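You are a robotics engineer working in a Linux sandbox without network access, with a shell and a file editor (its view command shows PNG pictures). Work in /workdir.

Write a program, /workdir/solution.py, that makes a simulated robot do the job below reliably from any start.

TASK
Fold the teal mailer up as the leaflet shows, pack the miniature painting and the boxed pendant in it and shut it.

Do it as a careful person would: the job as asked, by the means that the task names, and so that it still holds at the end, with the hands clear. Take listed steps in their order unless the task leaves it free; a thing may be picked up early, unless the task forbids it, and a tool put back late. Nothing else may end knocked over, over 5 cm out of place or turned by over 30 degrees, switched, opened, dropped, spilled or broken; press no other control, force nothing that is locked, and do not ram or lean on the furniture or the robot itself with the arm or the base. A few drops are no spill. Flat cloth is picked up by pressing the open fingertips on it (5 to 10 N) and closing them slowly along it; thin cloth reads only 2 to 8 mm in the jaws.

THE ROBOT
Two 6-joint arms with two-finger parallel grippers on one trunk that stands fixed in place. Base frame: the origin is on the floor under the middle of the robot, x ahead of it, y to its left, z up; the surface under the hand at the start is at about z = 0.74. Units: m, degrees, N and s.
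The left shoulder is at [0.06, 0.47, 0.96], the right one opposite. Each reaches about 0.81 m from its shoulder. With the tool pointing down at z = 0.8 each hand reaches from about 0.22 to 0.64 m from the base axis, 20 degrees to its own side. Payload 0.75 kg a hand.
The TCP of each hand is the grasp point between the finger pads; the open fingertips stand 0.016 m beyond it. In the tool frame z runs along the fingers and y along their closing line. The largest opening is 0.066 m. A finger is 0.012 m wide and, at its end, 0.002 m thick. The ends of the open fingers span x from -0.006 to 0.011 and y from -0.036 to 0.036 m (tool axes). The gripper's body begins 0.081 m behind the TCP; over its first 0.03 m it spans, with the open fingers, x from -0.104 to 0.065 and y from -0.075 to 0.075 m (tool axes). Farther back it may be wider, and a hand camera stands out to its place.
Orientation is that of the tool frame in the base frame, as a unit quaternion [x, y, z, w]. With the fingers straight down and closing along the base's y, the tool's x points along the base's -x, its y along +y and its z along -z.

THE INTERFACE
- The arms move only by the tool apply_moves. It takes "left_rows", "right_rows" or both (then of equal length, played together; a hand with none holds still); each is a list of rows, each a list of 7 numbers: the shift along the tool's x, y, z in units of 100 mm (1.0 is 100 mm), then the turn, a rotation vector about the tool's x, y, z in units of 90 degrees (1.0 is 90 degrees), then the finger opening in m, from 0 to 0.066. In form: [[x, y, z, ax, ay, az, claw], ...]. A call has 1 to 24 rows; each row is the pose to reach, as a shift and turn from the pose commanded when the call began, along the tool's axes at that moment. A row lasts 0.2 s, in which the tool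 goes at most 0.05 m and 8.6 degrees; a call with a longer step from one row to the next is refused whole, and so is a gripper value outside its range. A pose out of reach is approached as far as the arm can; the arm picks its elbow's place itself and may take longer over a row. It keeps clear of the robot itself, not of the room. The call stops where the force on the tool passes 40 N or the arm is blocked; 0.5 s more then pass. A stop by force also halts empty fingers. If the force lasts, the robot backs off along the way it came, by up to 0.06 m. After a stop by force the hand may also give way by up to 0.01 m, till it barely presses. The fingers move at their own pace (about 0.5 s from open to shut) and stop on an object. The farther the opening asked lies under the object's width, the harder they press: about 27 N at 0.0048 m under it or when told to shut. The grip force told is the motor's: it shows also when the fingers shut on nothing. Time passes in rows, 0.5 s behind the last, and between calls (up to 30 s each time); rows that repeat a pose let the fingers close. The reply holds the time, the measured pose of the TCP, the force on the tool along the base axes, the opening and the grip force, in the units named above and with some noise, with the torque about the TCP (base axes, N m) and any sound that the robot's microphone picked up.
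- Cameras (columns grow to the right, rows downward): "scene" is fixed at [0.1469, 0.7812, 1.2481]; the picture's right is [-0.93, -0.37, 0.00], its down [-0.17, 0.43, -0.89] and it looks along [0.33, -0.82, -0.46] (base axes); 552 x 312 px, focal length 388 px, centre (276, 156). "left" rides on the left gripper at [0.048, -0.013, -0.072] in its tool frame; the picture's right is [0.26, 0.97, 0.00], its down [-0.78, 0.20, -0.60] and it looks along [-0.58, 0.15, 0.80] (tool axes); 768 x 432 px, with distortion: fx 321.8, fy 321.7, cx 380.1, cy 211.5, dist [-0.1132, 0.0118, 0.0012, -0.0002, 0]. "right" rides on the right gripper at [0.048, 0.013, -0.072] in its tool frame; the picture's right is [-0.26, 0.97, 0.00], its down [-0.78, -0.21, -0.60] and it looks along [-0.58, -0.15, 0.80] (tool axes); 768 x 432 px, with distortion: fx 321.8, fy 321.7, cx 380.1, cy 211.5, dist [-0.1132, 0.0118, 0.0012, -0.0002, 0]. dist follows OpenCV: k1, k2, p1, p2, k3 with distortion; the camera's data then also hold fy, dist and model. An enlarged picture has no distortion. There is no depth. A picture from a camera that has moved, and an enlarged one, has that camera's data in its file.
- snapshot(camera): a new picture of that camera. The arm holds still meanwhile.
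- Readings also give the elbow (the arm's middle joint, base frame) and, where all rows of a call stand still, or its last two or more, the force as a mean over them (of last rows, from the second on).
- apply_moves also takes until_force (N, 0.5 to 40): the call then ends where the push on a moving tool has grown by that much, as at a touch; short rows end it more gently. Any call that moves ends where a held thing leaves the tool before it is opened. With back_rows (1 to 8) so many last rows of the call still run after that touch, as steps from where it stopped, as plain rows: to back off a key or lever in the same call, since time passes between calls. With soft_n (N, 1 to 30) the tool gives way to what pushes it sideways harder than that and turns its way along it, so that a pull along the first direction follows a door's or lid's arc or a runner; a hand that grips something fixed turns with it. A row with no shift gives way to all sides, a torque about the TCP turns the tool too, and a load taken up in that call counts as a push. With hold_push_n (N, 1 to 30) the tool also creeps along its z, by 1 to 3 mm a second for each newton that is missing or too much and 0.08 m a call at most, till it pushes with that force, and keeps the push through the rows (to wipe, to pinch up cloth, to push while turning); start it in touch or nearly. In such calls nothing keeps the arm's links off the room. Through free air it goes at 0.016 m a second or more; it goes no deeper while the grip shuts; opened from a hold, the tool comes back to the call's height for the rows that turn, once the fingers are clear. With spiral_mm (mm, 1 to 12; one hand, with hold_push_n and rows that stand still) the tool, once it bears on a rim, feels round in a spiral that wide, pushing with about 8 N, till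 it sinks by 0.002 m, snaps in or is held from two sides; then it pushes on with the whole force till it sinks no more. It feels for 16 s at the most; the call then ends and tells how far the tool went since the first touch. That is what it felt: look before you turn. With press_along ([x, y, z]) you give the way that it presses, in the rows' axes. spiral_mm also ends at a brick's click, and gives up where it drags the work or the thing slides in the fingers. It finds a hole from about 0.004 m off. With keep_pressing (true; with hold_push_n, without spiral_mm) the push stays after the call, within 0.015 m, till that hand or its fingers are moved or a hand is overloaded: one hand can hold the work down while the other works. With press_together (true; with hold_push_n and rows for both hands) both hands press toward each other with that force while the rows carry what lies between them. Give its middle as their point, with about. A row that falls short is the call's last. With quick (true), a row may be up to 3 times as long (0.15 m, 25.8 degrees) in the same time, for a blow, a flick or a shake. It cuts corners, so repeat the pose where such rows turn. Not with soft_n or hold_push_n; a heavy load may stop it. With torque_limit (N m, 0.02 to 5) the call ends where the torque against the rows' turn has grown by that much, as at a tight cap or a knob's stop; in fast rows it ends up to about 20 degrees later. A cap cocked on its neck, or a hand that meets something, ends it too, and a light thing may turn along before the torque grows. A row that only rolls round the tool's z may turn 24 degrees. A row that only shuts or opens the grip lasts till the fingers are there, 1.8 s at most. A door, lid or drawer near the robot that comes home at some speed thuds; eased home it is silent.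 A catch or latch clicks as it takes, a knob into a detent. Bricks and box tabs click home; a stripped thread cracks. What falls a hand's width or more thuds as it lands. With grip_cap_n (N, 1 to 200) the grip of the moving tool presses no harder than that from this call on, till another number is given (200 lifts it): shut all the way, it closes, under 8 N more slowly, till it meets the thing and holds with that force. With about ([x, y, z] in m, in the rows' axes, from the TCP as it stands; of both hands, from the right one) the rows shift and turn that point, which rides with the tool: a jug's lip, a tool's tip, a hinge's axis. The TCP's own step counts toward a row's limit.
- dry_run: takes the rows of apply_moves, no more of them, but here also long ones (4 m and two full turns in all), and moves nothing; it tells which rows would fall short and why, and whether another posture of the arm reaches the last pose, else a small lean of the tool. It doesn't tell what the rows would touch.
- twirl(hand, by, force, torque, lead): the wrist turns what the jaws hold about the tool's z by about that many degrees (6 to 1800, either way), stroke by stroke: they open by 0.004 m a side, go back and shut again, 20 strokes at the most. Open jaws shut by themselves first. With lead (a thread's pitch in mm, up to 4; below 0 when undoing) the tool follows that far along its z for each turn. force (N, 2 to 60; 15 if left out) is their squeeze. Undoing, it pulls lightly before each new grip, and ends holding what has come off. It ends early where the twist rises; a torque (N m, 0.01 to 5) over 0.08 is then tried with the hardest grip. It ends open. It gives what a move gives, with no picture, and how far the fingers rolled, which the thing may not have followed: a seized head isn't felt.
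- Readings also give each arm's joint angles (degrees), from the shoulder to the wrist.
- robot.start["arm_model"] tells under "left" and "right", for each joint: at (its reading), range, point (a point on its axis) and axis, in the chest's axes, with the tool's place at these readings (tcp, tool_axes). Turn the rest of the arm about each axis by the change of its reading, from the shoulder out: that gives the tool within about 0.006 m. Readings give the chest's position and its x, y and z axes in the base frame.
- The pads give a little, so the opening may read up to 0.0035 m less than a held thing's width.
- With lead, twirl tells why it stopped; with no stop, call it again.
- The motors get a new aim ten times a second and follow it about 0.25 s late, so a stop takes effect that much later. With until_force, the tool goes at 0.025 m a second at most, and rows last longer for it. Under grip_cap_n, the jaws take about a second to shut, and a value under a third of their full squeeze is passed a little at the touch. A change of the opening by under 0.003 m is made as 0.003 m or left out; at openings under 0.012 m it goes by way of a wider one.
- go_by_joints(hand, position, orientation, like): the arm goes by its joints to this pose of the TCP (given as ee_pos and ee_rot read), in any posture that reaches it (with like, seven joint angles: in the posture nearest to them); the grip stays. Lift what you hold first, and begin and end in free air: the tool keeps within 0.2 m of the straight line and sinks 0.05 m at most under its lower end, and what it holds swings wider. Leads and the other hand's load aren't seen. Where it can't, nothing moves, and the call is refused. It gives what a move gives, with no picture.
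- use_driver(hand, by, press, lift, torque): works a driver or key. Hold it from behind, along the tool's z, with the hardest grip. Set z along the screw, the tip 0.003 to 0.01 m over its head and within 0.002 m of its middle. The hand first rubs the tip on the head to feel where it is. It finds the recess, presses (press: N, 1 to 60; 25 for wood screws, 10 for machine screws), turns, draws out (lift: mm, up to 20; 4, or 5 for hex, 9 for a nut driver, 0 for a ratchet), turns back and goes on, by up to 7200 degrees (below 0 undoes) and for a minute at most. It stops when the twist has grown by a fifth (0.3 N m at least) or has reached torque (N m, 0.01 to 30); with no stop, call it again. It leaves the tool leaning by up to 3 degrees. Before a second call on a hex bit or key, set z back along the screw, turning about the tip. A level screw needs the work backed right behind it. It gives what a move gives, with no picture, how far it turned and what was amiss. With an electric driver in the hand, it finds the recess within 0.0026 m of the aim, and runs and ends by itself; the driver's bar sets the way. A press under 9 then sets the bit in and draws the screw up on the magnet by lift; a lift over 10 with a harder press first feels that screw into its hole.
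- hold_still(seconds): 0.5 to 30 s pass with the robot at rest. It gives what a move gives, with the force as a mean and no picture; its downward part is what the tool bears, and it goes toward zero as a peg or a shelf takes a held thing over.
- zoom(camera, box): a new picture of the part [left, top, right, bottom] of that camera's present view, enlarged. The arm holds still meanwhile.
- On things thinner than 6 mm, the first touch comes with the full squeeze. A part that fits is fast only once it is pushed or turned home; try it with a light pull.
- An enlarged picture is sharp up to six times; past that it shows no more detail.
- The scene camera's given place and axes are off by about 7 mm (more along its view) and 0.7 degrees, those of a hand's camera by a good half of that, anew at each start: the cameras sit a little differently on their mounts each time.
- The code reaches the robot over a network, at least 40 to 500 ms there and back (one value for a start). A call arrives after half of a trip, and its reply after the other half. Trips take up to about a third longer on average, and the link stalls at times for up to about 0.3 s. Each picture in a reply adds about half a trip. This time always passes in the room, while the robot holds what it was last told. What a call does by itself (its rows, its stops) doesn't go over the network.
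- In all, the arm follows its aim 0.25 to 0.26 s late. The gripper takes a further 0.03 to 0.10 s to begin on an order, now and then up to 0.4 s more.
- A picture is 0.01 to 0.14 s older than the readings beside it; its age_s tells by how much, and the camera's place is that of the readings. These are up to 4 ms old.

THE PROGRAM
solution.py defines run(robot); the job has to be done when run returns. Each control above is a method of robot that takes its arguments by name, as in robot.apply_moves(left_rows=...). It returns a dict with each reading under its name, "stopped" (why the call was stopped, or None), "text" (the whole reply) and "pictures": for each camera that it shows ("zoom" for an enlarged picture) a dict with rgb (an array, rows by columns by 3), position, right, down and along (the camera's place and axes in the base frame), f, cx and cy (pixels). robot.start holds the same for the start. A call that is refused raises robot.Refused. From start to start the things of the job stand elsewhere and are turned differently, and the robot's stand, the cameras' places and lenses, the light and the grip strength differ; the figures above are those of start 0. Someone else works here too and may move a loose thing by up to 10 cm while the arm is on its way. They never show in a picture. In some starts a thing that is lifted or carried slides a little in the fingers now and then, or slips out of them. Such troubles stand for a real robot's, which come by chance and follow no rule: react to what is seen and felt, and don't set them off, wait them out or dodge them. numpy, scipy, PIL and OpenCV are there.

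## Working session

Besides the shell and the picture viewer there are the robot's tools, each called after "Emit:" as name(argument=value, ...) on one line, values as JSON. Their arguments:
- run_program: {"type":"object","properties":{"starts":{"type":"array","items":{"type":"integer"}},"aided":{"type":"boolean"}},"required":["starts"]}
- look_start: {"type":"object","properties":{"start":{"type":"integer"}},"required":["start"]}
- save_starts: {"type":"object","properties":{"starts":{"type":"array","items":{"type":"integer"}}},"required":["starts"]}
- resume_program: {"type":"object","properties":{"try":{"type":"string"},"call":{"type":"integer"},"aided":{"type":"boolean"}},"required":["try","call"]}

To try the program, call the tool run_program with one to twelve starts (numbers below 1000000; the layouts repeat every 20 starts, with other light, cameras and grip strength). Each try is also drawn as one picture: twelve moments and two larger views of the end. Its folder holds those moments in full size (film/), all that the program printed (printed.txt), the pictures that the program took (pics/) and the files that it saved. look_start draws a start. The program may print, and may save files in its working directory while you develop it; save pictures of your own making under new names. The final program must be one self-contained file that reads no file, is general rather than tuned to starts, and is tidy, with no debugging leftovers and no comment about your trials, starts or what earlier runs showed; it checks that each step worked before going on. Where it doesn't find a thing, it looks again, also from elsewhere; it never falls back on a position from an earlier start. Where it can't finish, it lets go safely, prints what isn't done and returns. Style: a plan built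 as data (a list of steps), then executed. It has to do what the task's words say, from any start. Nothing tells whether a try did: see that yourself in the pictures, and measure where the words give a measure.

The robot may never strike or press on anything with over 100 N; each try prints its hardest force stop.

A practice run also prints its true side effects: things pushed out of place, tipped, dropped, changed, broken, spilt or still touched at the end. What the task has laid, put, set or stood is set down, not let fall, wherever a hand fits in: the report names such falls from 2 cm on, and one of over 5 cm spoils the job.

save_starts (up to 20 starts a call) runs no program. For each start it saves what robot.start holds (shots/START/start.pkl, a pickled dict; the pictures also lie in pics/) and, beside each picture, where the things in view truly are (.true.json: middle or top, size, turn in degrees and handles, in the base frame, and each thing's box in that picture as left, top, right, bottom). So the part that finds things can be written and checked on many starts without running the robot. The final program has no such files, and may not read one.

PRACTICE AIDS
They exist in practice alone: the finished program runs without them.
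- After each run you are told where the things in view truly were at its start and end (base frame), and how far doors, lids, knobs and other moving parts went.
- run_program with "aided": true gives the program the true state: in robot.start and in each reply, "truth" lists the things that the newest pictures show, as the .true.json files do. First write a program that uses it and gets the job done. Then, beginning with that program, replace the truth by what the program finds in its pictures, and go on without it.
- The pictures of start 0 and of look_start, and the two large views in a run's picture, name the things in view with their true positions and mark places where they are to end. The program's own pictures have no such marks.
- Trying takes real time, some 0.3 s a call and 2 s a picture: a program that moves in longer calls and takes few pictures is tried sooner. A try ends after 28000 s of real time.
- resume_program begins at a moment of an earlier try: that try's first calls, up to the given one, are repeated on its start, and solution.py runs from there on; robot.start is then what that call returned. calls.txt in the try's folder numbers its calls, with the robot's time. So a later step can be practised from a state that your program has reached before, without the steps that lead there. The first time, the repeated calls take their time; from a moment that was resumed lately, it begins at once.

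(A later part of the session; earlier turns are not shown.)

View /workdir/tmp/both_084.png

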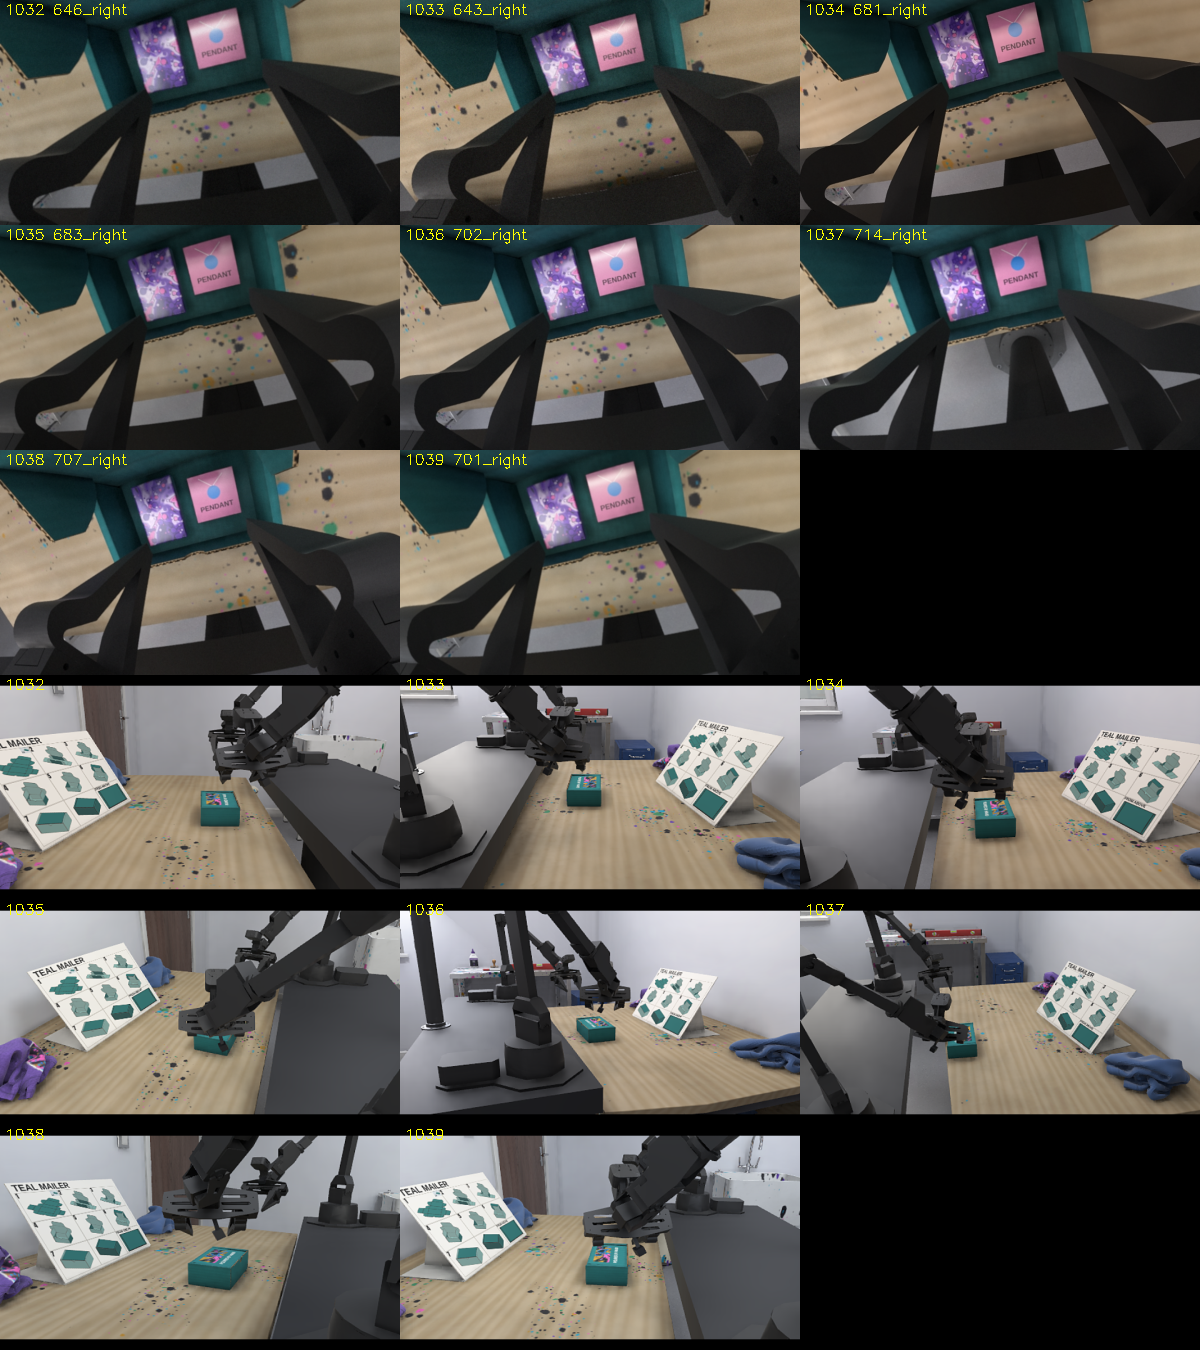

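```bash
cd /workdir; python3 - <<'E'
import cv2, glob
f=sorted(glob.glob('runs/083_start1030/film/*.png'))[-1]
im=cv2.imread(f); print(im.shape)
h,w=im.shape[:2]
c=im[int(h*.12):int(h*.72), 0:int(w*.4)]
cv2.imwrite('tmp/leaf.png', cv2.resize(c,None,fx=900/c.shape[1],fy=900/c.shape[1],interpolation=cv2.INTER_CUBIC))
E
```

```text
(400, 640, 3)
```

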